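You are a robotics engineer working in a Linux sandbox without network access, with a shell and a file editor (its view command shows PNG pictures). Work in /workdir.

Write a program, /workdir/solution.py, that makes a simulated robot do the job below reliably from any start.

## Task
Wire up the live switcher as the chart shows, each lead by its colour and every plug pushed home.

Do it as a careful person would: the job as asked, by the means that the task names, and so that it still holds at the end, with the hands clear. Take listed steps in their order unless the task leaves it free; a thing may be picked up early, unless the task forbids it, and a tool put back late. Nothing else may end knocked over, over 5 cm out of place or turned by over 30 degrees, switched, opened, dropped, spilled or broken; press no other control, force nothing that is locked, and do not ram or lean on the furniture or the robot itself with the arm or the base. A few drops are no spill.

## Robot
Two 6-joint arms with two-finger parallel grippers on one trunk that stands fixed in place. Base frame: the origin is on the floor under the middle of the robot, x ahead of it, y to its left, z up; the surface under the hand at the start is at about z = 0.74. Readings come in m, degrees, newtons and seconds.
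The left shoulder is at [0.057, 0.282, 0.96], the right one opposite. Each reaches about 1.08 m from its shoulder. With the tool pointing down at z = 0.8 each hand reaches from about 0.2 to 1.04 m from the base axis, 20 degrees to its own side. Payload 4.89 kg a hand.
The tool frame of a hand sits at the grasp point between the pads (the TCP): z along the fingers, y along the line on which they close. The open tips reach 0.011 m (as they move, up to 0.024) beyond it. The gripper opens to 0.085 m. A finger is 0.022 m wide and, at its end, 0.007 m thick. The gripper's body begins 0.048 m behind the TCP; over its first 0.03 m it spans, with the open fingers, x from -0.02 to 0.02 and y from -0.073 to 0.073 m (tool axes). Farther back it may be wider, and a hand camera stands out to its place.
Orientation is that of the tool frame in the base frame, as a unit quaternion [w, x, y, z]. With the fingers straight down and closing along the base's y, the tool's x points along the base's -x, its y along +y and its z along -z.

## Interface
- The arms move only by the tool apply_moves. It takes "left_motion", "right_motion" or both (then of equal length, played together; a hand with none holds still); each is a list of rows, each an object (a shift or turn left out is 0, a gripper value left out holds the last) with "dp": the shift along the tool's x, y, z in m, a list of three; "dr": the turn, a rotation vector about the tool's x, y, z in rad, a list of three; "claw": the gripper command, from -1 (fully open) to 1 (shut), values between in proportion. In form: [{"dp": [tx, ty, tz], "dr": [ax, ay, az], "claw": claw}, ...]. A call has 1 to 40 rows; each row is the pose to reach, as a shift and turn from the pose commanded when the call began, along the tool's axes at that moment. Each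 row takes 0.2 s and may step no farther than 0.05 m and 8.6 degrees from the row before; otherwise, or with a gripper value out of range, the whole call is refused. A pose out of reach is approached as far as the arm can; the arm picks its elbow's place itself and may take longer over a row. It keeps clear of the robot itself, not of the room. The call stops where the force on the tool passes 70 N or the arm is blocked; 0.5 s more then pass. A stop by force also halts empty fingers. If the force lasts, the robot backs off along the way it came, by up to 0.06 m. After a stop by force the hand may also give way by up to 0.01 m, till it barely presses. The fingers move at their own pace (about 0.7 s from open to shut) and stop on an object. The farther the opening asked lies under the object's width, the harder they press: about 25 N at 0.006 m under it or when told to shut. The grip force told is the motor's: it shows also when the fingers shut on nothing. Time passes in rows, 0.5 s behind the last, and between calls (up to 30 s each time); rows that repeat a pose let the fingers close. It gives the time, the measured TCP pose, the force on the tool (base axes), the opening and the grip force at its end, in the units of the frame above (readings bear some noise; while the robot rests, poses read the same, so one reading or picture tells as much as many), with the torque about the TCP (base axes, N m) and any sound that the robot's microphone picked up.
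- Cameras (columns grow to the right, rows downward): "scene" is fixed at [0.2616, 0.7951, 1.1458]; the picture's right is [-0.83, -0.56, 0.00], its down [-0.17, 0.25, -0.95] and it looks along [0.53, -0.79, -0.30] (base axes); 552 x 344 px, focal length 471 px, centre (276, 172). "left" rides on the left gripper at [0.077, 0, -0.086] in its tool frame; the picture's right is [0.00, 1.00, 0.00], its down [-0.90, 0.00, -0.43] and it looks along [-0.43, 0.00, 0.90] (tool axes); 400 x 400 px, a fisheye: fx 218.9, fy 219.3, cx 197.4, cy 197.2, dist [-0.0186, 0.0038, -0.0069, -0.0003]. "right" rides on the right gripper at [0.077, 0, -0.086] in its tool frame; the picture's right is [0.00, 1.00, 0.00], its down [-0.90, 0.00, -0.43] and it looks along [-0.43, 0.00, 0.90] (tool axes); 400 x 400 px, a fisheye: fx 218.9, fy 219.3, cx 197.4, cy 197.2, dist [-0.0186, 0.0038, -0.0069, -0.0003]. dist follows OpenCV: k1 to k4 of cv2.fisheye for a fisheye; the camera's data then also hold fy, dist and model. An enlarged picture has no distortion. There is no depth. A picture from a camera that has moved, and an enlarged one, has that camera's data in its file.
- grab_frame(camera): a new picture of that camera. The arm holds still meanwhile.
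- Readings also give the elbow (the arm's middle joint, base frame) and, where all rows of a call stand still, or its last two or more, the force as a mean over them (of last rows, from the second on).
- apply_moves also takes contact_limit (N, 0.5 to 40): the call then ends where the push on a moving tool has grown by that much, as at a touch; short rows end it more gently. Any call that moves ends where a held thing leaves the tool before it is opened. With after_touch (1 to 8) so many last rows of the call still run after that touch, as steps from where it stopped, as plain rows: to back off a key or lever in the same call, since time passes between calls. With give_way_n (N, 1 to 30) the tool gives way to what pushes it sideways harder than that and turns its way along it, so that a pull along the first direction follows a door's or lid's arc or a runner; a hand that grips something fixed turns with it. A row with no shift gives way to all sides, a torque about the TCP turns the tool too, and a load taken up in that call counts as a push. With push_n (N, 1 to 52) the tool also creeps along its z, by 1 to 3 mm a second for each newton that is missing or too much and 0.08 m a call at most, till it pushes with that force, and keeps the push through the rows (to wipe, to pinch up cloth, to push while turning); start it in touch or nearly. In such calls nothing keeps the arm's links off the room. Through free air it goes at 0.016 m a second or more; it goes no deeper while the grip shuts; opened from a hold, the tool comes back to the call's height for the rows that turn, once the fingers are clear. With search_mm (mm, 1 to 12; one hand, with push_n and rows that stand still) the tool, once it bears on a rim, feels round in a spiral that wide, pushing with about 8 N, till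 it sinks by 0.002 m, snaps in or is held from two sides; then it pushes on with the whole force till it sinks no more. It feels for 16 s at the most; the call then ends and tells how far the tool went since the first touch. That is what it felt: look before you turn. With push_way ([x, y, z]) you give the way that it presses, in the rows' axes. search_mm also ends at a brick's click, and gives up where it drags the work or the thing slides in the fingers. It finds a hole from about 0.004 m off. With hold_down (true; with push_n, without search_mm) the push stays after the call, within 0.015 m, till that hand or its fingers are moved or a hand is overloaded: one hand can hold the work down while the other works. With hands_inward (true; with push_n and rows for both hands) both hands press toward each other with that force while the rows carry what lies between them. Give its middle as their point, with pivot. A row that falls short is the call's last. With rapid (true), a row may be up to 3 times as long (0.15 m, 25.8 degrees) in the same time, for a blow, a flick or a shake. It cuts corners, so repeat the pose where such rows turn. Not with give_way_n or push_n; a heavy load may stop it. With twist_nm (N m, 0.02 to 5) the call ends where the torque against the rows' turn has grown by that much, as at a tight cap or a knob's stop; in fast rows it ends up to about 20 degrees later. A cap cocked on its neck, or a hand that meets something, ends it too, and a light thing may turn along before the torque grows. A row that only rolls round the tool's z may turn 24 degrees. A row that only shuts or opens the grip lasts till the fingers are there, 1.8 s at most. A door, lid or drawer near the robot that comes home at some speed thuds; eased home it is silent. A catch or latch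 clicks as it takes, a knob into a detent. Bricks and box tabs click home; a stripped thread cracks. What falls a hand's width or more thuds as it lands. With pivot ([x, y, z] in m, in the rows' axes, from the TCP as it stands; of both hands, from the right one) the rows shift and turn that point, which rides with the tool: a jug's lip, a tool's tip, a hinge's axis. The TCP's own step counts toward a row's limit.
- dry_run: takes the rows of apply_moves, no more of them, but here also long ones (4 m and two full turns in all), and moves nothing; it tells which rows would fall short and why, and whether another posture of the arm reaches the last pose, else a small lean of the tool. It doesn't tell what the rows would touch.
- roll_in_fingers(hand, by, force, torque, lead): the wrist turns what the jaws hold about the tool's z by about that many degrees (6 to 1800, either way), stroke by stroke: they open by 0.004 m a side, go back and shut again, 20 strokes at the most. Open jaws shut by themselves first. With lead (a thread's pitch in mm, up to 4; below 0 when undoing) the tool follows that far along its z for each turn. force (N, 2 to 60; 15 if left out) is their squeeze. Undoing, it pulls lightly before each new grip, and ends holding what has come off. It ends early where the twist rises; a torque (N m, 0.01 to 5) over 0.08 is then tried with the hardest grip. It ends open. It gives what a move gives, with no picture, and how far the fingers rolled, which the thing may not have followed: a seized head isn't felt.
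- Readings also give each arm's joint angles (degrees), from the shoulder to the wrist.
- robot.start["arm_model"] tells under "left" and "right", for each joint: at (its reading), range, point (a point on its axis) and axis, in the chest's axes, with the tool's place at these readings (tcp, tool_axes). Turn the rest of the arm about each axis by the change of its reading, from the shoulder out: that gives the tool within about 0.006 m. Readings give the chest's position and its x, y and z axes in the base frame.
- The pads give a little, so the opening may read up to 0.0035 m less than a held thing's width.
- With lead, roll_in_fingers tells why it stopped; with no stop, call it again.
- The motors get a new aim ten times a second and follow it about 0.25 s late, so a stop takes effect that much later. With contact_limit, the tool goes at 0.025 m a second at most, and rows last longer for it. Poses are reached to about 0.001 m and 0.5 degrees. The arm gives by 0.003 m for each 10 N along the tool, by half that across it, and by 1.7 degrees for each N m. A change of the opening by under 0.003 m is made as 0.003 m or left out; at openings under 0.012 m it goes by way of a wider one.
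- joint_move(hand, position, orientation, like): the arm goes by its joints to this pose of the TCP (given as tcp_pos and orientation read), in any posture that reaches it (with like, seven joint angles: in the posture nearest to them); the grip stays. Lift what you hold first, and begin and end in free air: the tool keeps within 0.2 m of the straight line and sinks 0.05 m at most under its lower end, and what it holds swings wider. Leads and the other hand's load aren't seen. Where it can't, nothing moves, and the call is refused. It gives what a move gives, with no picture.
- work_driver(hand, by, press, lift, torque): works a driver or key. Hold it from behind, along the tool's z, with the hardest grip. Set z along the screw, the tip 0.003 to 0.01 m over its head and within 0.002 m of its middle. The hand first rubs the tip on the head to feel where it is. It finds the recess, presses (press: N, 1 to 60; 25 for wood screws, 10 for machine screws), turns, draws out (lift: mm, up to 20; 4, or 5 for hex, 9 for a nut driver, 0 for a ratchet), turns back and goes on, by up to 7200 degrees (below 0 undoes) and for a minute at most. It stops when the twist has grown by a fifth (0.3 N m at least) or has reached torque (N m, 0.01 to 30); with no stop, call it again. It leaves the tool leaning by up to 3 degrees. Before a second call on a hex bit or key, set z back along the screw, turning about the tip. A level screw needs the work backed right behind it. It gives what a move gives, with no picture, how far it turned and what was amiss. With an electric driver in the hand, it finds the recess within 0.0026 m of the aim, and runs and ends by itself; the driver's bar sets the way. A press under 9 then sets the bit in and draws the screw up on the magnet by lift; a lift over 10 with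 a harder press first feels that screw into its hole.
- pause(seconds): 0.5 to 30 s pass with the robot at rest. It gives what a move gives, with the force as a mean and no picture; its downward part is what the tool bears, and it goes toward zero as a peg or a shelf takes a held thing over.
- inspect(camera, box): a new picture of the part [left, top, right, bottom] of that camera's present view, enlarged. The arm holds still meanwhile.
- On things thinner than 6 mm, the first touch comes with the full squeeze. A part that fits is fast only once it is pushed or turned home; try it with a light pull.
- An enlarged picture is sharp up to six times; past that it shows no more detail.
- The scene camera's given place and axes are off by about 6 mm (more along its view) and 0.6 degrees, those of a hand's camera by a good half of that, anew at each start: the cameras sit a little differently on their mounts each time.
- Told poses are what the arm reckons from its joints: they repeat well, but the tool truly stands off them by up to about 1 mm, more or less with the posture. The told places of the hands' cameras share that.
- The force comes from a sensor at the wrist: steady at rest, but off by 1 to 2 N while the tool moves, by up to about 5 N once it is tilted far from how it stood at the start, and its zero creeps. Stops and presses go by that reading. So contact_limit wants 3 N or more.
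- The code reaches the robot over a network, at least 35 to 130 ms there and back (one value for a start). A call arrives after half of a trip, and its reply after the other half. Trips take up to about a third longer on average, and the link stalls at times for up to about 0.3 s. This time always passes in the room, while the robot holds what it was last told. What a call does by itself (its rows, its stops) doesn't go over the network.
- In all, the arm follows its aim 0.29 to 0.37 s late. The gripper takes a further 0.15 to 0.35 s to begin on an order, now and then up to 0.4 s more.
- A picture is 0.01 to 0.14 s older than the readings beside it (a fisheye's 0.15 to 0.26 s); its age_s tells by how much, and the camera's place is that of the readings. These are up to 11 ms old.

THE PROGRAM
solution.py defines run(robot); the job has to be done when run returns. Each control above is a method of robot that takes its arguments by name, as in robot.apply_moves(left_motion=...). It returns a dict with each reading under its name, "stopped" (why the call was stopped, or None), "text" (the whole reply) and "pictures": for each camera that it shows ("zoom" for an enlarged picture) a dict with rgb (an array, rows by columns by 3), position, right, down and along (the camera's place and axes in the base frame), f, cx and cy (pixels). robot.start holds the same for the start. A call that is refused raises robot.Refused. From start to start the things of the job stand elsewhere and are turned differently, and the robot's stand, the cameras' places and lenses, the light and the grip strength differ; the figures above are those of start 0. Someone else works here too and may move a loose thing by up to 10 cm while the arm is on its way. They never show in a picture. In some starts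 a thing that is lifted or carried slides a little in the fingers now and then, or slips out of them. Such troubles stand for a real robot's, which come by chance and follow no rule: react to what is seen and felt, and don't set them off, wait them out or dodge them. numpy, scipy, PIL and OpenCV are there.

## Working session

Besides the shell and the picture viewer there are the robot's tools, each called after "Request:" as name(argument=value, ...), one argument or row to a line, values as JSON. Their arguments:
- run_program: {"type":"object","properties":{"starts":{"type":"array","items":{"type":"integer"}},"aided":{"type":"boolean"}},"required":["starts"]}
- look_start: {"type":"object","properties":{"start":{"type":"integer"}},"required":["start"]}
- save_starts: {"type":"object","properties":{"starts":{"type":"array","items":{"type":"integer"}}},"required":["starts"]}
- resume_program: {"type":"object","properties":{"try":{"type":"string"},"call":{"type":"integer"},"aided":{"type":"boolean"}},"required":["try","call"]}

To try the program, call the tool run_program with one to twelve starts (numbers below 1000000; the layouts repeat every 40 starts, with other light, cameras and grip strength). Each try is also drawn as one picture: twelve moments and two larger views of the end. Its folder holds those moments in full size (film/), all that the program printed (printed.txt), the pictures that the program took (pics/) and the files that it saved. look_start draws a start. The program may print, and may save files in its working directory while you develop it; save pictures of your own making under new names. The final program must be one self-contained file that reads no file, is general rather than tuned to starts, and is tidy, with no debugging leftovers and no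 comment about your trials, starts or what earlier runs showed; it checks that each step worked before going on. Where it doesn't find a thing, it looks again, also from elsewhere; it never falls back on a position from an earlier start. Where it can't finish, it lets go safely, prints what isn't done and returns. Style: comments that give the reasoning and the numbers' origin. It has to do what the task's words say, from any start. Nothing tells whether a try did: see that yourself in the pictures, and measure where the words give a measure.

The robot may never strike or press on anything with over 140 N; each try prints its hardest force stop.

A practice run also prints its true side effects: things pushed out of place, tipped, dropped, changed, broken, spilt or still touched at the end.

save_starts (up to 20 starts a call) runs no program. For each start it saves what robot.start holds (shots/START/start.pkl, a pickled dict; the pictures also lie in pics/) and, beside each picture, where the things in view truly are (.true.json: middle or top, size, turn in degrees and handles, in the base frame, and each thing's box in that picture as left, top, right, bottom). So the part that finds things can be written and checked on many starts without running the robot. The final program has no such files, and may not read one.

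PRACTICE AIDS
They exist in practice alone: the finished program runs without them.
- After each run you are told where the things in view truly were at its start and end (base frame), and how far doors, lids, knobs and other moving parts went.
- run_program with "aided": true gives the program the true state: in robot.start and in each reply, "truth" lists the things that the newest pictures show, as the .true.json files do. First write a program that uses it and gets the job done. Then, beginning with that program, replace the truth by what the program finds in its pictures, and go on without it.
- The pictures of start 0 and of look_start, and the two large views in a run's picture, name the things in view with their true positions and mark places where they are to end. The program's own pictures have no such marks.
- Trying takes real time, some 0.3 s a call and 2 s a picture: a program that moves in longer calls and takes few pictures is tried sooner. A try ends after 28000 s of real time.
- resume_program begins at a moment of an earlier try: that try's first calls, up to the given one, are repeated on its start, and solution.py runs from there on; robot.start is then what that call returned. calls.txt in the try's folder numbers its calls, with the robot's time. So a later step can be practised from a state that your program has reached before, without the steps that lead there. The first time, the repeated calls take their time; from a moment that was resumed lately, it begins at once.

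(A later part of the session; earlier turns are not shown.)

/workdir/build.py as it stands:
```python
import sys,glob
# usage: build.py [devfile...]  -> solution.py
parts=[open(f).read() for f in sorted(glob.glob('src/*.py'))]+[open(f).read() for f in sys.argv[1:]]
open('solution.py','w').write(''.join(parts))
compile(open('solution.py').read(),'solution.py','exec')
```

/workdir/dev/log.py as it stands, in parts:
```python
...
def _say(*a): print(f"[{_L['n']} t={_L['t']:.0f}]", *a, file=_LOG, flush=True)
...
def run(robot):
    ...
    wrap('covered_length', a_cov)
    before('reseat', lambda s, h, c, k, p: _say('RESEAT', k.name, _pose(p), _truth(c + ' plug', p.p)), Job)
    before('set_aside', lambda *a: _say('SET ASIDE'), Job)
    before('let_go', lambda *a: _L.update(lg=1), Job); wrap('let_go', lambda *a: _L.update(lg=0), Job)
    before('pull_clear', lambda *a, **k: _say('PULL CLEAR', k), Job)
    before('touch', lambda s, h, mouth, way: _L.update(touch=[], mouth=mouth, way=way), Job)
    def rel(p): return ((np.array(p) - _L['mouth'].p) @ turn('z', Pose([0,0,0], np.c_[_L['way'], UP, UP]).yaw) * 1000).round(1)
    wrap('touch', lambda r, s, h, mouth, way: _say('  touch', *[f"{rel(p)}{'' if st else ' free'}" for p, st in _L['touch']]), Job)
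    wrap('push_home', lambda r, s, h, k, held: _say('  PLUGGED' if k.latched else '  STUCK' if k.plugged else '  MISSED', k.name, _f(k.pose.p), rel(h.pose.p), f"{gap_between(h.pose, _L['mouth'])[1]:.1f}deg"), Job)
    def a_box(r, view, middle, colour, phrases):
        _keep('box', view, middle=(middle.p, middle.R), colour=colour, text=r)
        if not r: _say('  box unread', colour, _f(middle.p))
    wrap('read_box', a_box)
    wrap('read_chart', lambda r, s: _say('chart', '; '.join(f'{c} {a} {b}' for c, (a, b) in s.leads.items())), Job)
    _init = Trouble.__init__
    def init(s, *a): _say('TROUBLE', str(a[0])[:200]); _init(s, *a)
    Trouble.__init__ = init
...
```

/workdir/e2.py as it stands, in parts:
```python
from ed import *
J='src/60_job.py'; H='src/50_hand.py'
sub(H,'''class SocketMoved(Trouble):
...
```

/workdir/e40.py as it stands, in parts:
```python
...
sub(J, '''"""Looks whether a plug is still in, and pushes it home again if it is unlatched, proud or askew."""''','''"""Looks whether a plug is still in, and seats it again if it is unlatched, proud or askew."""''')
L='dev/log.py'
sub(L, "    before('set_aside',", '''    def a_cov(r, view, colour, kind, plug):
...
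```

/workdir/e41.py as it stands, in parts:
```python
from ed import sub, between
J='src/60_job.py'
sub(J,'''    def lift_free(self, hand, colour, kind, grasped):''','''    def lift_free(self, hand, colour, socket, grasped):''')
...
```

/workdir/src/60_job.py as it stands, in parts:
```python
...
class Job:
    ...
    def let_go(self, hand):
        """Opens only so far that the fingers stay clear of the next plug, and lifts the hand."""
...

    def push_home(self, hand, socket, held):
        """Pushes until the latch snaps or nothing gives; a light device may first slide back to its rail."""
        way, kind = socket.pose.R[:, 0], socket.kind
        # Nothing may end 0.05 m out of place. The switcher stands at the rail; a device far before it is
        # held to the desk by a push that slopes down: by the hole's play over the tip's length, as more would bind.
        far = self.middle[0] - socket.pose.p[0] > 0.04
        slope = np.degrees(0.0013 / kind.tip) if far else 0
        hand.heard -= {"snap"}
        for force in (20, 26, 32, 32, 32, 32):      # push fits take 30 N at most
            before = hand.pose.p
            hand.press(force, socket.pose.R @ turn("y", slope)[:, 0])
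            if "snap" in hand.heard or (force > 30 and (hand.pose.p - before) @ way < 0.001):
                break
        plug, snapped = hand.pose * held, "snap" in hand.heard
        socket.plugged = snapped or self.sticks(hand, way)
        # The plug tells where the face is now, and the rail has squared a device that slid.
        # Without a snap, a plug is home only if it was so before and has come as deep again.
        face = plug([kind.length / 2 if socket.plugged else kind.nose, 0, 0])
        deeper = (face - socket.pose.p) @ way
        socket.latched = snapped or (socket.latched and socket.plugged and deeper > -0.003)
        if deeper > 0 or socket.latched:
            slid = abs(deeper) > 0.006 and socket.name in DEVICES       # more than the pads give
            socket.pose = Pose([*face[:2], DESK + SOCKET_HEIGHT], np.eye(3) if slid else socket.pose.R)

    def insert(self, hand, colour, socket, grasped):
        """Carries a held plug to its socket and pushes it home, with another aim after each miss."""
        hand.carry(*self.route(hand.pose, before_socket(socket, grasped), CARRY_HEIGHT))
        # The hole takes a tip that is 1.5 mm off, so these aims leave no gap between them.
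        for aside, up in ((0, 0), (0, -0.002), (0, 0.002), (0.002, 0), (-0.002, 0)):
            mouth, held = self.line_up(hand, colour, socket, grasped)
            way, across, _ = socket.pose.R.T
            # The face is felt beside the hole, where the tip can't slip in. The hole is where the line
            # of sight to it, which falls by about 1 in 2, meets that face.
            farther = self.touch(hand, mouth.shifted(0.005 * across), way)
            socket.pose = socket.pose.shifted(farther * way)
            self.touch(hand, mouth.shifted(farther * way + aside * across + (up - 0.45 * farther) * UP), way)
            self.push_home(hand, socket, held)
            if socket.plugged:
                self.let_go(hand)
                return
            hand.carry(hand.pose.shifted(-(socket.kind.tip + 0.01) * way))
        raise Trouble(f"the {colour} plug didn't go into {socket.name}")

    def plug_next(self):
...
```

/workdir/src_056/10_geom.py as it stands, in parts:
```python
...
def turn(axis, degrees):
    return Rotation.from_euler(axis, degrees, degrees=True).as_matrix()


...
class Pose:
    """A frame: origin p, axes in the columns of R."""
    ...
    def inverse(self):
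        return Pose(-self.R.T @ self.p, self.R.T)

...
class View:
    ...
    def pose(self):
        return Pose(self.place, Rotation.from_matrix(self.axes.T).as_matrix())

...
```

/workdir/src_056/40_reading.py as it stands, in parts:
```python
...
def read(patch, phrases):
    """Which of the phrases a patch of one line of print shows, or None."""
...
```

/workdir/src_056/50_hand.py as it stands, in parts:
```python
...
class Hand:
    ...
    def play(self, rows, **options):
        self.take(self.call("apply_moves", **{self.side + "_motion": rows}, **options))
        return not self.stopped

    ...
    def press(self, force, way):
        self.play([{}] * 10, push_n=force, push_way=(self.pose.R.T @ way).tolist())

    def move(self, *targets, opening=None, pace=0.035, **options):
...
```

```bash
cd /workdir && cat dev/resume.py dev/tol.py && cat > solution.py <<'E'
import numpy as np
from scipy.spatial.transform import Rotation
def run(robot):
    S={'r':robot.start}
    def R():
        w,x,y,z=S['r']['left_orientation']; return Rotation.from_quat([x,y,z,w]).as_matrix()
    def show(tag):
        r=S['r']; p=robot.grab_frame(camera='left')
        t=[(q['centre'],q['yaw'],q['tilt']) for q in p.get('truth',[]) if q['name']=='green plug' and q['centre'][1]<0.15]
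        print(tag,r['left_tcp_pos'],r['left_wrist_force'],r['left_torque'],r['left_finger_gap'],r['left_grip_force'],t,[l for l in r.get('text','').splitlines() if 'heard' in l])
    def press(f,**k):
        S['r']=robot.apply_moves(left_motion=[{}]*10,push_n=f,push_way=(R().T@[1,0,0]).tolist(),**k)
    def shift(d,**k):
        S['r']=robot.apply_moves(left_motion=[{'dp':(R().T@np.array(d)*s).tolist()} for s in (.25,.5,.75,1,1,1,1)],**k)
    show('start')
    for f in (5,10,15,20,26): press(f); show(f'push {f}')
    press(1); show('relax')
    shift([0,0,0.002]); show('up 2')
    for f in (10,20,26,32): press(f); show(f'push {f}')
E
```

```text
def resumed_hand(robot, side):
    pic = robot.grab_frame(camera=side)['pictures'][side]
    class R:
        start = {**robot.start, 'pictures': {side: pic}}; Refused = robot.Refused
        def __getattr__(s, n): return getattr(robot, n)
    return Hand(R(), side)

def run(robot):
    h=Hand.__new__(Hand); h.robot=robot; h.side='right'; h.heard_snap=False; h.take(robot.start)
    P=h.pose
    base=Pose([P.p[0]+0.017,P.p[1],P.p[2]],P.R)
    def tr():
        T=robot.grab_frame(camera='right')['truth']
        return [(t['centre'],t['yaw'],t['tilt']) for t in T if (t['name']=='orange plug' and t['centre'][2]>.76)]+[t['centre'] for t in T if t['name']=='switcher']
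    for dy,dz in [(0,3),(0,-5),(0,2),(0,-4),(3,-1),(0,1),(0,-3),(2,-1),(0,0),(0,-2)]:
        s=base.shifted([0,dy/1000,dz/1000]); h.move(s); h.move(s); a=h.pose.p; h.heard_snap=False
        h.move(s.shifted([0.013,0,0]),pace=0.001,contact_limit=3)
        h.play([{}]*10,push_n=20,push_way=(h.pose.R.T@[1,0,0]).tolist())
        print(dy,dz,((a-base.p)*1000).round(1),'->',((h.pose.p-base.p)*1000).round(1),h.force,h.heard_snap,tr())
        if h.heard_snap:
            h.move(h.pose.shifted([-0.02,0,0]),pace=.002,contact_limit=4); print('   pull4',((h.pose.p-base.p)*1000).round(1),h.force,bool(h.stopped))
        h.move(h.pose.shifted([-0.02,0,0]),pace=.002,contact_limit=25); print('   out',((h.pose.p-base.p)*1000).round(1),h.force,bool(h.stopped))
        if h.stopped: break
```

Request:
resume_program(
  try="060_start30033",
  call=103,
  aided=true,
)

```text
start 30033: the program ran to its end; ended at 172 s after 23 calls; force stops 0; side effects: sw green lead b is still touched; picture: runs/061_start30033/film.png
truly, at the start (base frame, m): yellow lead middle [0.654, 0.201, 0.744]; yellow plug middle [0.759, 0.393, 0.746], turned -89.0 degrees; yellow plug middle [0.755, 0.004, 0.746], turned -93.0 degrees; green lead middle [0.653, 0.2, 0.744]; green plug middle [0.761, 0.283, 0.747], turned -102.0 degrees; green plug middle [0.695, 0.085, 0.747], turned -102.0 degrees; blue lead middle [0.607, -0.228, 0.743]; blue plug middle [0.681, -0.023, 0.746], turned -83.0 degrees; blue plug middle [0.727, -0.411, 0.746], turned -83.0 degrees; orange lead middle [0.648, -0.259, 0.743]; orange plug middle [0.706, -0.15, 0.745], turned -86.0 degrees; orange plug middle [0.721, -0.359, 0.745], turned -86.0 degrees; recorder middle [0.912, -0.217, 0.775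], turned -90.0 degrees; monitor middle [0.919, -0.37, 0.842], turned -90.0 degrees; desk microphone middle [0.895, 0.179, 0.872], turned -83.0 degrees; remote camera middle [0.918, 0.322, 0.817], turned -89.0 degrees
truly, at the end (base frame, m): yellow lead middle [0.679, 0.191, 0.744]; yellow plug middle [0.76, 0.393, 0.746], turned -88.0 degrees; yellow plug middle [0.756, 0.002, 0.746], turned -86.0 degrees; green lead middle [0.717, 0.178, 0.76]; green plug middle [0.756, 0.291, 0.747], turned -81.0 degrees; green plug middle [0.826, 0.084, 0.782], turned -89.0 degrees; blue lead middle [0.607, -0.228, 0.743]; blue plug middle [0.681, -0.023, 0.746], turned -83.0 degrees; blue plug middle [0.727, -0.411, 0.746], turned -83.0 degrees; orange lead middle [0.729, -0.219, 0.758]; orange plug middle [0.834, -0.125, 0.78], turned -90.0 degrees; orange plug middle [0.729, -0.351, 0.745], turned -126.0 degrees; desk microphone middle [0.895, 0.179, 0.872], turned -83.0 degrees; switcher middle [0.92, -0.02, 0.78], turned -90.0 degrees; remote camera middle [0.918, 0.322, 0.817], turned -89.0 degrees; recorder middle [0.912, -0.217, 0.775], turned -90.0 degrees
start [0.8009, 0.083, 0.8008] [-0.2, 1.5, 0.2] [-0.2, -0.08, -0.06] 0.0137 44.3 [([0.816, 0.084, 0.781], -90.0, 86)] []
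push 5 [0.8049, 0.0829, 0.8016] [-0.8, 1.5, 2.9] [-0.16, -0.31, -0.05] 0.0137 43.7 [([0.82, 0.084, 0.782], -89.0, 86)] []
push 10 [0.809, 0.0831, 0.8018] [-9.4, 1.5, 4.7] [-0.09, -0.3, 0.03] 0.0137 44.3 [([0.824, 0.084, 0.782], -89.0, 86)] []
push 15 [0.8092, 0.0831, 0.8019] [-14.5, 2.0, 5.4] [-0.11, -0.27, 0.04] 0.0137 43.3 [([0.824, 0.084, 0.782], -89.0, 86)] []
push 20 [0.81, 0.0831, 0.8019] [-20.7, 4.0, 5.8] [-0.08, -0.19, 0.11] 0.0137 43.6 [([0.825, 0.084, 0.782], -89.0, 86)] []
push 26 [0.8111, 0.0831, 0.8017] [-25.6, 5.7, 5.9] [-0.03, -0.1, 0.14] 0.0137 43.6 [([0.826, 0.084, 0.782], -89.0, 86)] []
relax [0.8108, 0.0832, 0.8011] [-1.1, 2.5, 1.9] [-0.19, -0.23, 0.01] 0.0137 43.9 [([0.826, 0.085, 0.782], -89.0, 87)] []
up 2 [0.8109, 0.0833, 0.8012] [-0.7, 1.8, -2.1] [-0.22, -0.12, -0.01] 0.0137 44.1 [([0.826, 0.085, 0.782], -89.0, 87)] []
push 10 [0.8111, 0.0832, 0.8016] [-12.9, 4.1, -0.9] [-0.18, 0.02, 0.05] 0.0137 43.8 [([0.826, 0.085, 0.782], -89.0, 86)] []
push 20 [0.8111, 0.0833, 0.8019] [-17.4, 4.3, -0.7] [-0.13, 0.14, 0.07] 0.0137 43.6 [([0.826, 0.084, 0.782], -89.0, 86)] []
push 26 [0.8113, 0.0833, 0.802] [-25.8, 4.9, 0.7] [-0.15, 0.18, 0.1] 0.0137 43.9 [([0.826, 0.084, 0.782], -89.0, 86)] []
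push 32 [0.8114, 0.0832, 0.8021] [-32.4, 6.6, 1.9] [-0.11, 0.21, 0.13] 0.0137 43.6 [([0.826, 0.084, 0.782], -89.0, 86)] []
```

```bash
cd /workdir && python3 build.py && cmp solution.py solution_056.py && sed -n 392,445p solution.py; ls runs/*/views.pkl | wc -l; grep -h "held" runs/*/log.txt | grep TRUE | wc -l; grep -l "TRUE" runs/*/log.txt | tr '\n' ' '
```

```text
        return guess, 0.0
    return fit_pose(view, np.minimum(chroma / full, 0.7), outline, guess, spread,
                    (0.003, 0.002, 0.001, 0.0006, 0.0004), 0.08)


def find_plug(view, colour, kind, near, yaws=range(0, 360, 8)):
    """The pose of a plug within 0.012 m of a place, and the share of its outline that is seen."""
    coloured, outline, matches = blur(lead_tint(view, colour), 1.0), plug_outline(kind), []
    steps = np.arange(-0.012, 0.0121, 0.0015)
    shifts = grid(steps, steps, [0.0]).reshape(-1, 3)

    def corded(pose):           # which end is which: the colour goes on behind the body, not before it
        reach = kind.length / 2 + np.array([0.008, 0.012, 0.016])
        ends = view.look_up(coloured, pose(grid(np.r_[-reach, reach], [-0.002, 0, 0.002], [0.0]))).max(1)
        return ends[:3].mean() - ends[3:].mean()

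    for yaw in yaws:
        pose = Pose(near, turn("z", yaw))
        score = outline_contrast(view, coloured, outline, pose, shifts)
        pose = pose.shifted(shifts[score.argmax()])
        if score.max() > 0.3 and corded(pose) > -0.2:
            matches.append((score.max(), pose))
    guesses = [pose for _, pose in sorted(matches, key=lambda match: -match[0])[:3]]
    free = np.array([1, 1, 1, 1e-5 if kind.round else 1, 1, 1])     # a round plug's roll doesn't show
    fits = [fit_plug(view, colour, kind, outline, pose, free * [0.004, 0.004, 0.002, 0.1, 0.06, 0.15])
            for pose in guesses]
    best = max(fits, key=lambda fit: fit[1], default=(Pose(near), 0.0))
    if fits and best[1] < 0.75:     # it may hang on a cord, higher and aslant
        sight = (view.place - near) / (view.place - near)[2]
        for higher, roll, pitch in itertools.product((0.005, 0.012), (0,) if kind.round else (-0.5, 0, 0.5), (0, 0.3)):
            guess = guesses[0].shifted(higher * sight).nudged([0, 0, 0, roll, pitch, 0])
            pose, share = fit_plug(view, colour, kind, outline, guess, free * [0.005, 0.005, 0.005, 0.3, 0.2, 0.2])
            fits.append((pose, share - 0.1))
    return max(fits, key=lambda fit: fit[1], default=best)


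def held_plug(view, colour, kind, tool, grasped):
    """A plug's pose in the tool's frame. Between the pads it can only slide and tip."""
    def ends(view, pose):       # the flanks lie in the pads' shadow
        points, normals = whole(view, pose)
        lit = np.abs(points[:, 0]) > kind.length / 2 - 0.004
        return points[lit], normals[lit]

    def merit(fit):             # the distance from the camera shows least, so a slip has to be plain
        distance, angle = gap_between(start, fit[0])
        return fit[1] - 15 * distance - 0.01 * angle

    coloured, whole, start = blur(lead_tint(view, colour), 1.0), plug_outline(kind), tool * grasped
    spread = [0.003, 0.0007, 0.003, 1e-6 if kind.round else 0.01, 0.06, 0.015]
    fits = [fit_plug(view, colour, kind, ends, start, spread)]
    if fits[0][1] < 0.85:
        sight = (start.p - view.place) / np.linalg.norm(start.p - view.place)
        shifts = np.arange(-0.014, 0.0141, 0.0007)[:, None] * np.cross(sight, tool.R[:, 1])
        for tipped in np.radians(np.arange(-30, 31, 5)):
210
3183
runs/015_start19/log.txt runs/016_start13/log.txt runs/016_start19/log.txt runs/016_start21/log.txt runs/016_start25/log.txt runs/016_start3/log.txt runs/016_start8/log.txt runs/019_start13/log.txt runs/020_start1/log.txt runs/020_start10/log.txt runs/020_start11/log.txt runs/020_start12/log.txt runs/020_start14/log.txt runs/020_start16/log.txt runs/020_start2/log.txt runs/020_start4/log.txt runs/020_start5/log.txt runs/020_start6/log.txt runs/020_start7/log.txt runs/020_start9/log.txt runs/021_start1/log.txt runs/021_start10/log.txt runs/021_start14/log.txt runs/021_start16/log.txt runs/021_start2/log.txt runs/021_start5/log.txt runs/023_start10/log.txt runs/023_start15/log.txt runs/023_start18/log.txt runs/023_start21/log.txt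 runs/023_start22/log.txt runs/023_start23/log.txt runs/023_start24/log.txt runs/023_start25/log.txt runs/023_start5/log.txt runs/023_start8/log.txt runs/024_start26/log.txt runs/024_start27/log.txt runs/024_start28/log.txt runs/024_start29/log.txt runs/025_start40/log.txt runs/025_start41/log.txt runs/025_start42/log.txt runs/025_start43/log.txt runs/025_start44/log.txt runs/025_start46/log.txt runs/025_start47/log.txt runs/025_start49/log.txt runs/025_start51/log.txt runs/025_start52/log.txt runs/025_start53/log.txt runs/025_start54/log.txt runs/026_start48/log.txt runs/026_start50/log.txt runs/026_start55/log.txt runs/026_start56/log.txt runs/026_start57/log.txt runs/026_start59/log.txt runs/026_start60/log.txt runs/026_start61/log.txt runs/026_start66/log.txt runs/026_start67/log.txt runs/026_start68/log.txt runs/026_start69/log.txt runs/027_start10010/log.txt runs/027_start1005/log.txt runs/027_start11028/log.txt runs/027_start12022/log.txt runs/027_start2008/log.txt runs/027_start3018/log.txt runs/027_start4021/log.txt runs/027_start5025/log.txt runs/027_start6016/log.txt runs/027_start7019/log.txt runs/027_start8003/log.txt runs/027_start9013/log.txt runs/031_start10010/log.txt runs/031_start2008/log.txt runs/031_start25/log.txt runs/031_start48/log.txt runs/031_start50/log.txt runs/031_start5025/log.txt runs/031_start56/log.txt runs/031_start8/log.txt runs/032_start12001/log.txt runs/032_start12003/log.txt runs/032_start12005/log.txt runs/032_start12007/log.txt runs/032_start12011/log.txt runs/032_start12013/log.txt runs/032_start12015/log.txt runs/032_start12017/log.txt runs/032_start12019/log.txt runs/032_start12021/log.txt runs/032_start12023/log.txt runs/032_start12029/log.txt runs/034_start36/log.txt runs/034_start37/log.txt runs/034_start39/log.txt runs/038_start116/log.txt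 runs/038_start14/log.txt runs/038_start2008/log.txt runs/038_start26/log.txt runs/038_start36/log.txt runs/038_start39/log.txt runs/038_start48/log.txt runs/038_start76/log.txt runs/038_start79/log.txt runs/038_start8/log.txt runs/039_start1/log.txt runs/039_start14/log.txt runs/039_start26/log.txt runs/039_start36/log.txt runs/040_start43/log.txt runs/040_start50/log.txt runs/040_start53/log.txt runs/040_start55/log.txt runs/040_start56/log.txt runs/040_start61/log.txt runs/040_start65/log.txt runs/040_start70/log.txt runs/040_start71/log.txt runs/040_start72/log.txt runs/040_start73/log.txt runs/040_start74/log.txt runs/041_start2/log.txt runs/041_start4/log.txt runs/041_start5/log.txt runs/041_start6/log.txt runs/044_start14/log.txt runs/044_start20039/log.txt runs/044_start26/log.txt runs/044_start39/log.txt runs/044_start66/log.txt runs/044_start79/log.txt runs/045_start119/log.txt runs/045_start14/log.txt runs/045_start159/log.txt runs/045_start20039/log.txt runs/045_start26/log.txt runs/045_start39/log.txt runs/045_start54/log.txt runs/045_start79/log.txt runs/046_start119/log.txt runs/046_start14/log.txt runs/046_start159/log.txt runs/046_start20039/log.txt runs/046_start39/log.txt runs/046_start79/log.txt runs/047_start119/log.txt runs/047_start159/log.txt runs/047_start199/log.txt runs/047_start239/log.txt runs/047_start39/log.txt runs/047_start79/log.txt runs/053_start119/log.txt runs/053_start14/log.txt runs/053_start159/log.txt runs/053_start199/log.txt runs/053_start20039/log.txt runs/053_start239/log.txt runs/053_start26/log.txt runs/053_start279/log.txt runs/053_start319/log.txt runs/053_start39/log.txt runs/053_start54/log.txt runs/053_start79/log.txt runs/054_start119/log.txt runs/054_start14/log.txt runs/054_start20039/log.txt runs/054_start359/log.txt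 runs/054_start39/log.txt runs/054_start399/log.txt runs/054_start439/log.txt runs/054_start479/log.txt runs/054_start519/log.txt runs/054_start559/log.txt runs/054_start79/log.txt runs/054_start94/log.txt runs/055_start134/log.txt runs/055_start14/log.txt runs/055_start174/log.txt runs/055_start50/log.txt runs/055_start54/log.txt runs/055_start559/log.txt runs/055_start59/log.txt runs/055_start599/log.txt runs/055_start639/log.txt runs/055_start66/log.txt runs/055_start72/log.txt runs/055_start94/log.txt 
```

```bash
cd /workdir && cat > dev/rock.py <<'E'
import numpy as np
from scipy.spatial.transform import Rotation
MODE='@MODE@'
def run(robot):
    S={'r':robot.start}
    def R():
        w,x,y,z=S['r']['left_orientation']; return Rotation.from_quat([x,y,z,w]).as_matrix()
    def show(tag):
        r=S['r']; p=robot.grab_frame(camera='left')
        t=[(q['centre'],q['yaw'],q['tilt']) for q in p.get('truth',[]) if q['name']=='green plug' and q['centre'][1]<0.15]
        print(tag,r['left_tcp_pos'],np.degrees(np.arcsin(R()[0,2])).round(1),r['left_wrist_force'],r['left_torque'],r['left_finger_gap'],t,r.get('stopped'),[l for l in r.get('text','').splitlines() if 'heard' in l])
    def press(f,**k):
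        S['r']=robot.apply_moves(left_motion=[{}]*10,push_n=f,push_way=(R().T@[1,0,0]).tolist(),**k)
    def rock(f,deg):
        pivot=R().T@(np.array([0.851,0.083,0.78])-S['r']['left_tcp_pos'])
        rows=[{'dr':[0,np.radians(deg)*min(i/5,1),0]} for i in range(1,11)]
        S['r']=robot.apply_moves(left_motion=rows,push_n=f,push_way=(R().T@[1,0,0]).tolist(),pivot=pivot.tolist())
    for f in (20,26,32): press(f)
    show('jam')
    press(1)
    if MODE=='give':
        for f in (10,20,26): press(f,give_way_n=2); show(f'give {f}')
    else:
        s=1 if MODE=='plus' else -1
        for d in (4,-4,-4,4):
            rock(15,s*d); show(f'rock {s*d}')
    for f in (20,26): press(f); show(f'push {f}')
E
sed 's/@MODE@/minus/' dev/rock.py > solution.py
```

```text
(no output)
```

Request:
resume_program(
  try="060_start30033",
  call=103,
  aided=true,
)

```text
start 30033: the program ran to its end; ended at 169 s after 17 calls; force stops 0; side effects: sw green lead b is still touched; picture: runs/062_start30033/film.png
truly, at the start (base frame, m): yellow lead middle [0.654, 0.201, 0.744]; yellow plug middle [0.759, 0.393, 0.746], turned -89.0 degrees; yellow plug middle [0.755, 0.004, 0.746], turned -93.0 degrees; green lead middle [0.653, 0.2, 0.744]; green plug middle [0.761, 0.283, 0.747], turned -102.0 degrees; green plug middle [0.695, 0.085, 0.747], turned -102.0 degrees; blue lead middle [0.607, -0.228, 0.743]; blue plug middle [0.681, -0.023, 0.746], turned -83.0 degrees; blue plug middle [0.727, -0.411, 0.746], turned -83.0 degrees; orange lead middle [0.648, -0.259, 0.743]; orange plug middle [0.706, -0.15, 0.745], turned -86.0 degrees; orange plug middle [0.721, -0.359, 0.745], turned -86.0 degrees; recorder middle [0.912, -0.217, 0.775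], turned -90.0 degrees; monitor middle [0.919, -0.37, 0.842], turned -90.0 degrees; desk microphone middle [0.895, 0.179, 0.872], turned -83.0 degrees; remote camera middle [0.918, 0.322, 0.817], turned -89.0 degrees
truly, at the end (base frame, m): yellow lead middle [0.682, 0.189, 0.744]; yellow plug middle [0.76, 0.392, 0.746], turned -86.0 degrees; yellow plug middle [0.756, 0.002, 0.746], turned -85.0 degrees; green lead middle [0.729, 0.175, 0.757]; green plug middle [0.756, 0.294, 0.747], turned -75.0 degrees; green plug middle [0.845, 0.084, 0.78], turned -90.0 degrees; blue lead middle [0.607, -0.228, 0.743]; blue plug middle [0.681, -0.023, 0.746], turned -83.0 degrees; blue plug middle [0.727, -0.411, 0.746], turned -83.0 degrees; orange lead middle [0.729, -0.219, 0.758]; orange plug middle [0.834, -0.125, 0.78], turned -90.0 degrees; orange plug middle [0.729, -0.351, 0.745], turned -126.0 degrees; desk microphone middle [0.895, 0.179, 0.872], turned -83.0 degrees; switcher middle [0.92, -0.02, 0.78], turned -90.0 degrees; remote camera middle [0.918, 0.322, 0.817], turned -89.0 degrees; recorder middle [0.912, -0.217, 0.775], turned -90.0 degrees
jam [0.8111, 0.0831, 0.8019] 14.8 [-31.9, 4.8, 6.2] [-0.05, 0.06, 0.11] 0.0137 [([0.826, 0.084, 0.782], -89.0, 86)] None []
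rock -4 [0.8179, 0.083, 0.7983] 19.5 [-11.3, 5.1, 2.2] [-0.15, -0.01, 0.08] 0.0137 [([0.834, 0.084, 0.78], -90.0, 91)] None []
rock 4 [0.8197, 0.0831, 0.8001] 16.0 [-17.0, 5.0, 3.6] [-0.12, -0.29, 0.04] 0.0137 [([0.835, 0.084, 0.781], -90.0, 89)] None []
rock 4 [0.8214, 0.0831, 0.8009] 11.3 [-15.6, 4.7, -1.6] [-0.07, -0.17, 0.04] 0.0137 [([0.835, 0.084, 0.781], -90.0, 88)] None []
rock -4 [0.8206, 0.0831, 0.7989] 14.5 [-13.9, 4.3, 2.0] [-0.08, 0.36, 0.04] 0.0137 [([0.835, 0.084, 0.779], -90.0, 91)] None []
push 20 [0.8206, 0.0831, 0.7989] 14.4 [-18.3, 4.6, 2.6] [-0.08, 0.41, 0.07] 0.0137 [([0.835, 0.084, 0.779], -90.0, 91)] None []
push 26 [0.8306, 0.083, 0.799] 14.6 [-17.1, 5.7, 1.1] [-0.11, 0.21, 0.06] 0.0137 [([0.845, 0.084, 0.78], -90.0, 91)] None ['heard: snap']
```

```bash
cd /workdir && sed 's/@MODE@/plus/' dev/rock.py > solution.py
```

```text
(no output)
```

Request:
resume_program(
  try="060_start30033",
  call=103,
  aided=true,
)

```text
start 30033: the program ran to its end; ended at 169 s after 17 calls; force stops 0; side effects: sw green lead b is still touched; picture: runs/063_start30033/film.png
truly, at the start (base frame, m): yellow lead middle [0.654, 0.201, 0.744]; yellow plug middle [0.759, 0.393, 0.746], turned -89.0 degrees; yellow plug middle [0.755, 0.004, 0.746], turned -93.0 degrees; green lead middle [0.653, 0.2, 0.744]; green plug middle [0.761, 0.283, 0.747], turned -102.0 degrees; green plug middle [0.695, 0.085, 0.747], turned -102.0 degrees; blue lead middle [0.607, -0.228, 0.743]; blue plug middle [0.681, -0.023, 0.746], turned -83.0 degrees; blue plug middle [0.727, -0.411, 0.746], turned -83.0 degrees; orange lead middle [0.648, -0.259, 0.743]; orange plug middle [0.706, -0.15, 0.745], turned -86.0 degrees; orange plug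 middle [0.721, -0.359, 0.745], turned -86.0 degrees; recorder middle [0.912, -0.217, 0.775], turned -90.0 degrees; monitor middle [0.919, -0.37, 0.842], turned -90.0 degrees; desk microphone middle [0.895, 0.179, 0.872], turned -83.0 degrees; remote camera middle [0.918, 0.322, 0.817], turned -89.0 degrees
truly, at the end (base frame, m): yellow lead middle [0.68, 0.19, 0.744]; yellow plug middle [0.76, 0.393, 0.746], turned -87.0 degrees; yellow plug middle [0.756, 0.002, 0.746], turned -86.0 degrees; green lead middle [0.723, 0.177, 0.758]; green plug middle [0.756, 0.292, 0.747], turned -79.0 degrees; green plug middle [0.836, 0.084, 0.781], turned -90.0 degrees; blue lead middle [0.607, -0.228, 0.743]; blue plug middle [0.681, -0.023, 0.746], turned -83.0 degrees; blue plug middle [0.727, -0.411, 0.746], turned -83.0 degrees; orange lead middle [0.729, -0.219, 0.758]; orange plug middle [0.834, -0.125, 0.78], turned -90.0 degrees; orange plug middle [0.729, -0.351, 0.745], turned -126.0 degrees; desk microphone middle [0.895, 0.179, 0.872], turned -83.0 degrees; switcher middle [0.92, -0.02, 0.78], turned -90.0 degrees; remote camera middle [0.918, 0.322, 0.817], turned -89.0 degrees; recorder middle [0.912, -0.217, 0.775], turned -90.0 degrees
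jam [0.8111, 0.0831, 0.8019] 14.8 [-31.9, 4.8, 6.2] [-0.05, 0.06, 0.11] 0.0137 [([0.826, 0.084, 0.782], -89.0, 86)] None []
rock 4 [0.8123, 0.0829, 0.8026] 11.9 [-17.0, 5.4, 2.8] [-0.09, -0.25, 0.05] 0.0137 [([0.826, 0.084, 0.782], -89.0, 86)] None []
rock -4 [0.8186, 0.083, 0.8001] 15.2 [-12.6, 3.8, 1.3] [-0.09, -0.04, 0.05] 0.0137 [([0.833, 0.084, 0.781], -90.0, 89)] None []
rock -4 [0.8185, 0.0831, 0.7981] 18.3 [-16.0, 6.5, 2.6] [-0.12, 0.46, 0.0] 0.0137 [([0.834, 0.084, 0.779], -90.0, 92)] None []
rock 4 [0.82, 0.083, 0.8] 15.6 [-11.9, 5.0, 0.9] [-0.16, -0.12, 0.05] 0.0137 [([0.835, 0.084, 0.78], -90.0, 89)] None []
push 20 [0.8201, 0.083, 0.8001] 15.4 [-20.6, 5.5, 2.2] [-0.16, -0.05, 0.04] 0.0137 [([0.835, 0.084, 0.781], -90.0, 89)] None []
push 26 [0.8204, 0.083, 0.8002] 15.1 [-26.7, 7.0, 3.4] [-0.13, -0.01, 0.08] 0.0137 [([0.835, 0.084, 0.781], -89.0, 89)] None []
```

```bash
cd /workdir && python3 build.py && cmp solution.py solution_056.py && echo restored
```

```text
restored
```

```bash
cd /workdir && python3 - <<'E'
p='src/50_hand.py'; s=open(p).read()
old='''        self.play([{}] * 10, push_n=force, push_way=(self.pose.R.T @ way).tolist())
'''
new=old+'''
    def rock(self, force, way, degrees, pivot):
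        """Presses while it tips once to and fro about a point in the tool's frame."""
        rows = [{"dr": [0, angle, 0]} for angle in np.radians(degrees) * np.sin(np.linspace(0, 2 * np.pi, 40))]
        self.play(rows, push_n=force, push_way=(self.pose.R.T @ way).tolist(), pivot=pivot.tolist())
'''
assert s.count(old)==1; open(p,'w').write(s.replace(old,new))
p='src/60_job.py'; s=open(p).read()
def sub(old,new):
    global s
    assert s.count(old)==1,old; s=s.replace(old,new)
sub('def push_home(self, hand, socket, held):','def push_home(self, hand, socket, held, binding=False):')
sub('''        hand.heard -= {"snap"}
''','''        hand.heard -= {"snap"}
        if binding:     # seen from above, a plug's tilt is unsure by up to 5 degrees, which wedges a long tip
            hand.rock(15, way, 5, held([kind.nose - kind.tip / 2, 0, 0]))
''')
sub('''            self.push_home(hand, socket, held)
            if socket.plugged:
                self.let_go(hand)
                return
''','''            self.push_home(hand, socket, held)
            if socket.plugged and not socket.latched:
                self.push_home(hand, socket, held, binding=True)
            if socket.plugged:
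                self.let_go(hand)
                return
''')
open(p,'w').write(s)
p='dev/log.py'; s=open(p).read()
sub("lambda r, s, h, k, held: _say('  PLUGGED'","lambda r, s, h, k, held, **kw: _say('  PLUGGED'")
open(p,'w').write(s)
E
cat > dev/tilt.py <<'E'

# ---- development: every held plug is believed tilted about its tip by some degrees
_held0 = held_plug
_T = {}
def held_plug(view, colour, kind, tool, grasped):
    held, share = _held0(view, colour, kind, tool, grasped)
    key = (colour, tuple(grasped.p.round(6)))
    deg = _T.setdefault(key, (4.5, -4.5)[(len(_T) + int(abs(view.desk_colour[0]))) % 2])
    tip = Pose([kind.nose, 0, 0])
    return held * tip * Pose([0, 0, 0], turn("y", deg)) * tip.inverse(), share
E
python3 build.py dev/log.py && echo ok
```

```text
ok
```

Request:
run_program(
  starts=[30033],
)

```text
start 30033: the program ran to its end; ended at 615 s after 340 calls; force stops 0; side effects: none; picture: runs/064_start30033/film.png
truly, at the start (base frame, m): yellow lead middle [0.654, 0.201, 0.744]; yellow plug middle [0.759, 0.393, 0.746], turned -89.0 degrees; yellow plug middle [0.755, 0.004, 0.746], turned -93.0 degrees; green lead middle [0.653, 0.2, 0.744]; green plug middle [0.761, 0.283, 0.747], turned -102.0 degrees; green plug middle [0.695, 0.085, 0.747], turned -102.0 degrees; blue lead middle [0.607, -0.228, 0.743]; blue plug middle [0.681, -0.023, 0.746], turned -83.0 degrees; blue plug middle [0.727, -0.411, 0.746], turned -83.0 degrees; orange lead middle [0.648, -0.259, 0.743]; orange plug middle [0.706, -0.15, 0.745], turned -86.0 degrees; orange plug middle [0.721, -0.359, 0.745], turned -86.0 degrees; recorder middle [0.912, -0.217, 0.775], turned -90.0 degrees; monitor middle [0.919, -0.37, 0.842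], turned -90.0 degrees; desk microphone middle [0.895, 0.179, 0.872], turned -83.0 degrees; remote camera middle [0.918, 0.322, 0.817], turned -89.0 degrees
truly, at the end (base frame, m): yellow lead middle [0.727, 0.141, 0.759]; yellow plug middle [0.832, 0.32, 0.78], turned -89.0 degrees; yellow plug middle [0.834, -0.041, 0.78], turned -90.0 degrees; green lead middle [0.741, 0.121, 0.762]; green plug middle [0.828, 0.171, 0.78], turned -83.0 degrees; green plug middle [0.845, 0.084, 0.78], turned -89.0 degrees; blue lead middle [0.707, -0.225, 0.758]; blue plug middle [0.834, -0.083, 0.78], turned -90.0 degrees; blue plug middle [0.834, -0.37, 0.78], turned -90.0 degrees; orange lead middle [0.746, -0.167, 0.767]; orange plug middle [0.834, -0.125, 0.78], turned -91.0 degrees; orange plug middle [0.829, -0.217, 0.78], turned -90.0 degrees; desk microphone middle [0.903, 0.18, 0.872], turned -83.0 degrees; recorder middle [0.915, -0.217, 0.775], turned -90.0 degrees; remote camera middle [0.919, 0.322, 0.817], turned -89.0 degrees; monitor middle [0.92, -0.37, 0.842], turned -90.0 degrees
done: every plug is home
```

```bash
cd /workdir && d=$(ls -d runs/*start30033 | tail -1); echo $d; grep -A18 "CHOOSE green SWITCHER" $d/log.txt | cut -c1-200; python3 build.py dev/tilt.py dev/log.py
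```

```text
runs/064_start30033
[80 t=98] CHOOSE green SWITCHER MIC (0.6866 0.0849 0.7466) y-10.1 p0.0 r-0.0
[86 t=117]   pinched left 1.7 above, gap 0.014 (0.6804 0.0870 0.7670) y167.2 p14.7 r-179.8
[90 t=127]   held 0.88 mid (0.7859 0.0838 0.7802) y0.4 p1.0 r0.2 chg [ 0.5 -0.1  0. ] 1deg 
[90 t=127]   socket 1.00 (0.8508 0.0828 0.7800) y-0.0 chg [-0.9 -0.6 -0. ]
[92 t=129]   held 0.88 mid (0.7926 0.0829 0.7797) y-0.2 p0.1 r-0.1 chg [ 0.5 -0.1  0.1] 1deg 
[92 t=129]   socket 1.00 (0.8510 0.0829 0.7800) y-0.0 chg [ 0.2  0.1 -0. ]
[95 t=135]   touch [1.  0.4 0.2]
[98 t=142]   touch [ 5.7 -0.1  0.7]
[99 t=144]   call {'push_n': 20} [0.8103, 0.083, 0.8009] [-17.9, 3.6, 4.9] None []
[100 t=147]   call {'push_n': 26} [0.8167, 0.0829, 0.8002] [-25.8, 5.6, 3.7] None []
[101 t=150]   call {'push_n': 32} [0.8294, 0.0831, 0.7998] [-29.1, 5.9, 2.9] None ['heard: snap']
[101 t=150]   PLUGGED SWITCHER MIC (0.8538 0.0832 0.7800) [32.6  0.1 -0.3] 0.9deg
[104 t=155]   call {'contact_limit': 4} [0.834, 0.0828, 0.8097] [-6.1, 1.1, 2.9] stopped in row 1 (left hand): the force on the tool changed by as much as was asked; the commanded pose now li []
[117 t=167] survey y 0.762 0.393 5, 0.757 -0.000 5; o 0.732 -0.351 -36; g 0.748 0.292 15; b 0.682 -0.025 7, 0.729 -0.411 7
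[117 t=167] CHOOSE blue SWITCHER OUT (0.6824 -0.0252 0.7457) y6.6 p0.0 r1.9
[124 t=189]   pinched right 5.1 above, gap 0.0199 (0.6756 -0.0240 0.7704) y-173.3 p15.1 r-179.8
[126 t=193] SET ASIDE
[144 t=220] survey y 0.763 0.392 5, 0.758 -0.001 5; o 0.732 -0.351 -36; g 0.748 0.292 15; b 0.765 -0.082 -7, 0.729 -0.413 15
[144 t=220] CHOOSE blue SWITCHER OUT (0.7654 -0.0818 0.7451) y-6.7 p-0.4 r-1.5
```

Request:
run_program(
  starts=[30001,30014,30026,30039],
)

```text
start 30001: the program ran to its end; ended at 644 s after 357 calls; force stops 0; side effects: none; picture: runs/065_start30001/film.png
truly, at the start (base frame, m): yellow lead middle [0.646, 0.283, 0.743]; yellow plug middle [0.733, 0.483, 0.746], turned -87.0 degrees; yellow plug middle [0.756, 0.094, 0.746], turned -87.0 degrees; green lead middle [0.678, 0.297, 0.743]; green plug middle [0.773, 0.386, 0.747], turned -101.0 degrees; green plug middle [0.734, 0.18, 0.747], turned -101.0 degrees; blue lead middle [0.671, -0.179, 0.743]; blue plug middle [0.791, 0.004, 0.746], turned -97.0 degrees; blue plug middle [0.745, -0.384, 0.746], turned -97.0 degrees; orange lead middle [0.723, -0.18, 0.743]; orange plug middle [0.773, -0.067, 0.745], turned -82.0 degrees; orange plug middle [0.804, -0.275, 0.745], turned -82.0 degrees; desk microphone middle [0.902, 0.286, 0.872], turned -92.0 degrees; remote camera middle [0.92, 0.411, 0.817], turned -90.0 degrees
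truly, at the end (base frame, m): yellow lead middle [0.723, 0.234, 0.755]; yellow plug middle [0.834, 0.411, 0.779], turned -90.0 degrees; yellow plug middle [0.834, 0.058, 0.779], turned -90.0 degrees; green lead middle [0.747, 0.234, 0.768]; green plug middle [0.844, 0.285, 0.78], turned -91.0 degrees; green plug middle [0.845, 0.184, 0.78], turned -89.0 degrees; blue lead middle [0.708, -0.125, 0.758]; blue plug middle [0.834, 0.017, 0.779], turned -91.0 degrees; blue plug middle [0.834, -0.271, 0.781], turned -89.0 degrees; orange lead middle [0.748, -0.071, 0.766]; orange plug middle [0.834, -0.024, 0.78], turned -93.0 degrees; orange plug middle [0.833, -0.125, 0.779], turned -89.0 degrees; desk microphone middle [0.919, 0.283, 0.872], turned -91.0 degrees; remote camera middle [0.921, 0.411, 0.817], turned -90.0 degrees; recorder middle [0.919, -0.125, 0.775], turned -90.0 degrees; monitor middle [0.92, -0.27, 0.842], turned -90.0 degrees
done: every plug is home

start 30014: the program ran to its end; ended at 700 s after 378 calls; force stops 0; side effects: none; picture: runs/065_start30014/film.png
truly, at the start (base frame, m): yellow lead middle [0.718, 0.156, 0.743]; yellow plug middle [0.849, 0.33, 0.746], turned -100.0 degrees; yellow plug middle [0.78, -0.054, 0.746], turned -100.0 degrees; green lead middle [0.743, 0.099, 0.743]; green plug middle [0.798, 0.217, 0.747], turned -79.0 degrees; green plug middle [0.837, 0.01, 0.747], turned -79.0 degrees; blue lead middle [0.696, -0.308, 0.743]; blue plug middle [0.779, -0.106, 0.746], turned -86.0 degrees; blue plug middle [0.808, -0.495, 0.746], turned -86.0 degrees; orange lead middle [0.75, -0.287, 0.743]; orange plug middle [0.808, -0.178, 0.745], turned -86.0 degrees; orange plug middle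 [0.823, -0.388, 0.745], turned -86.0 degrees; monitor middle [0.956, -0.431, 0.842], turned -91.0 degrees; recorder middle [0.967, -0.273, 0.775], turned -89.0 degrees
truly, at the end (base frame, m): yellow lead middle [0.773, 0.087, 0.759]; yellow plug middle [0.884, 0.264, 0.781], turned -91.0 degrees; yellow plug middle [0.884, -0.091, 0.78], turned -90.0 degrees; green lead middle [0.796, 0.074, 0.77]; green plug middle [0.892, 0.124, 0.78], turned -87.0 degrees; green plug middle [0.895, 0.034, 0.78], turned -89.0 degrees; blue lead middle [0.759, -0.279, 0.754]; blue plug middle [0.884, -0.133, 0.779], turned -91.0 degrees; blue plug middle [0.884, -0.431, 0.778], turned -91.0 degrees; orange lead middle [0.799, -0.222, 0.767]; orange plug middle [0.884, -0.174, 0.78], turned -93.0 degrees; orange plug middle [0.884, -0.274, 0.78], turned -87.0 degrees; desk microphone middle [0.968, 0.129, 0.872], turned -86.0 degrees; remote camera middle [0.971, 0.264, 0.817], turned -90.0 degrees; recorder middle [0.97, -0.273, 0.775], turned -90.0 degrees; monitor middle [0.97, -0.432, 0.842], turned -90.0 degrees
done: every plug is home

start 30026: the program ran to its end; ended at 697 s after 398 calls; force stops 0; side effects: none; picture: runs/065_start30026/film.png
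truly, at the start (base frame, m): yellow lead middle [0.663, 0.228, 0.743]; yellow plug middle [0.72, 0.439, 0.746], turned -78.0 degrees; yellow plug middle [0.799, 0.057, 0.746], turned -78.0 degrees; green lead middle [0.69, 0.237, 0.743]; green plug middle [0.78, 0.331, 0.747], turned -98.0 degrees; green plug middle [0.752, 0.123, 0.747], turned -98.0 degrees; blue lead middle [0.651, -0.269, 0.743]; blue plug middle [0.742, -0.071, 0.746], turned -88.0 degrees; blue plug middle [0.754, -0.461, 0.746], turned -88.0 degrees; orange lead middle [0.725, -0.246, 0.743]; orange plug middle [0.786, -0.139, 0.745], turned -87.0 degrees; orange plug middle [0.796, -0.348, 0.745], turned -87.0 degrees; recorder middle [0.882, -0.221, 0.775], turned -87.0 degrees; monitor middle [0.919, -0.37, 0.842], turned -90.0 degrees; switcher middle [0.919, -0.02, 0.78], turned -90.0 degrees
truly, at the end (base frame, m): yellow lead middle [0.722, 0.134, 0.759]; yellow plug middle [0.834, 0.31, 0.781], turned -90.0 degrees; yellow plug middle [0.834, -0.042, 0.78], turned -89.0 degrees; green lead middle [0.747, 0.131, 0.77]; green plug middle [0.845, 0.179, 0.78], turned -90.0 degrees; green plug middle [0.845, 0.084, 0.78], turned -89.0 degrees; blue lead middle [0.707, -0.225, 0.756]; blue plug middle [0.834, -0.083, 0.779], turned -90.0 degrees; blue plug middle [0.834, -0.37, 0.779], turned -90.0 degrees; orange lead middle [0.738, -0.171, 0.769]; orange plug middle [0.834, -0.125, 0.78], turned -93.0 degrees; orange plug middle [0.81, -0.226, 0.78], turned -84.0 degrees; recorder middle [0.897, -0.22, 0.775], turned -86.0 degrees; desk microphone middle [0.921, 0.179, 0.872], turned -90.0 degrees; remote camera middle [0.921, 0.31, 0.817], turned -90.0 degrees; monitor middle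 [0.92, -0.37, 0.842], turned -90.0 degrees
once more, as the right hand was stopped in row 5 (right hand): the held thing left 
done: every plug is home

start 30039: the program ran to its end; ended at 779 s after 410 calls; force stops 0; side effects: none; picture: runs/065_start30039/film.png
truly, at the start (base frame, m): yellow lead middle [0.671, 0.304, 0.743]; yellow plug middle [0.737, 0.507, 0.746], turned -85.0 degrees; yellow plug middle [0.792, 0.124, 0.746], turned -80.0 degrees; green lead middle [0.658, 0.3, 0.747]; green plug middle [0.748, 0.384, 0.747], turned -104.0 degrees; green plug middle [0.725, 0.2, 0.747], turned -87.0 degrees; blue lead middle [0.601, -0.118, 0.742]; blue plug middle [0.737, 0.052, 0.746], turned -102.0 degrees; blue plug middle [0.656, -0.329, 0.746], turned -102.0 degrees; orange lead middle [0.68, -0.182, 0.743]; orange plug middle [0.733, -0.07, 0.745], turned -83.0 degrees; orange plug middle [0.758, -0.278, 0.745], turned -83.0 degrees; remote camera middle [0.92, 0.415, 0.817], turned -90.0 degrees; desk microphone middle [0.906, 0.279, 0.872], turned -84.0 degrees
truly, at the end (base frame, m): yellow lead middle [0.724, 0.236, 0.758]; yellow plug middle [0.834, 0.415, 0.781], turned -90.0 degrees; yellow plug middle [0.834, 0.059, 0.779], turned -90.0 degrees; green lead middle [0.746, 0.227, 0.767]; green plug middle [0.843, 0.277, 0.78], turned -87.0 degrees; green plug middle [0.845, 0.185, 0.78], turned -90.0 degrees; blue lead middle [0.708, -0.123, 0.759]; blue plug middle [0.834, 0.018, 0.78], turned -92.0 degrees; blue plug middle [0.834, -0.27, 0.781], turned -89.0 degrees; orange lead middle [0.748, -0.067, 0.77]; orange plug middle [0.834, -0.024, 0.78], turned -93.0 degrees; orange plug middle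 [0.833, -0.12, 0.779], turned -90.0 degrees; desk microphone middle [0.918, 0.282, 0.872], turned -87.0 degrees; remote camera middle [0.92, 0.415, 0.817], turned -90.0 degrees; recorder middle [0.92, -0.121, 0.775], turned -91.0 degrees; monitor middle [0.921, -0.27, 0.842], turned -90.0 degrees
once more, as the orange plug sits so that the hand would meet a device
done: every plug is home
```

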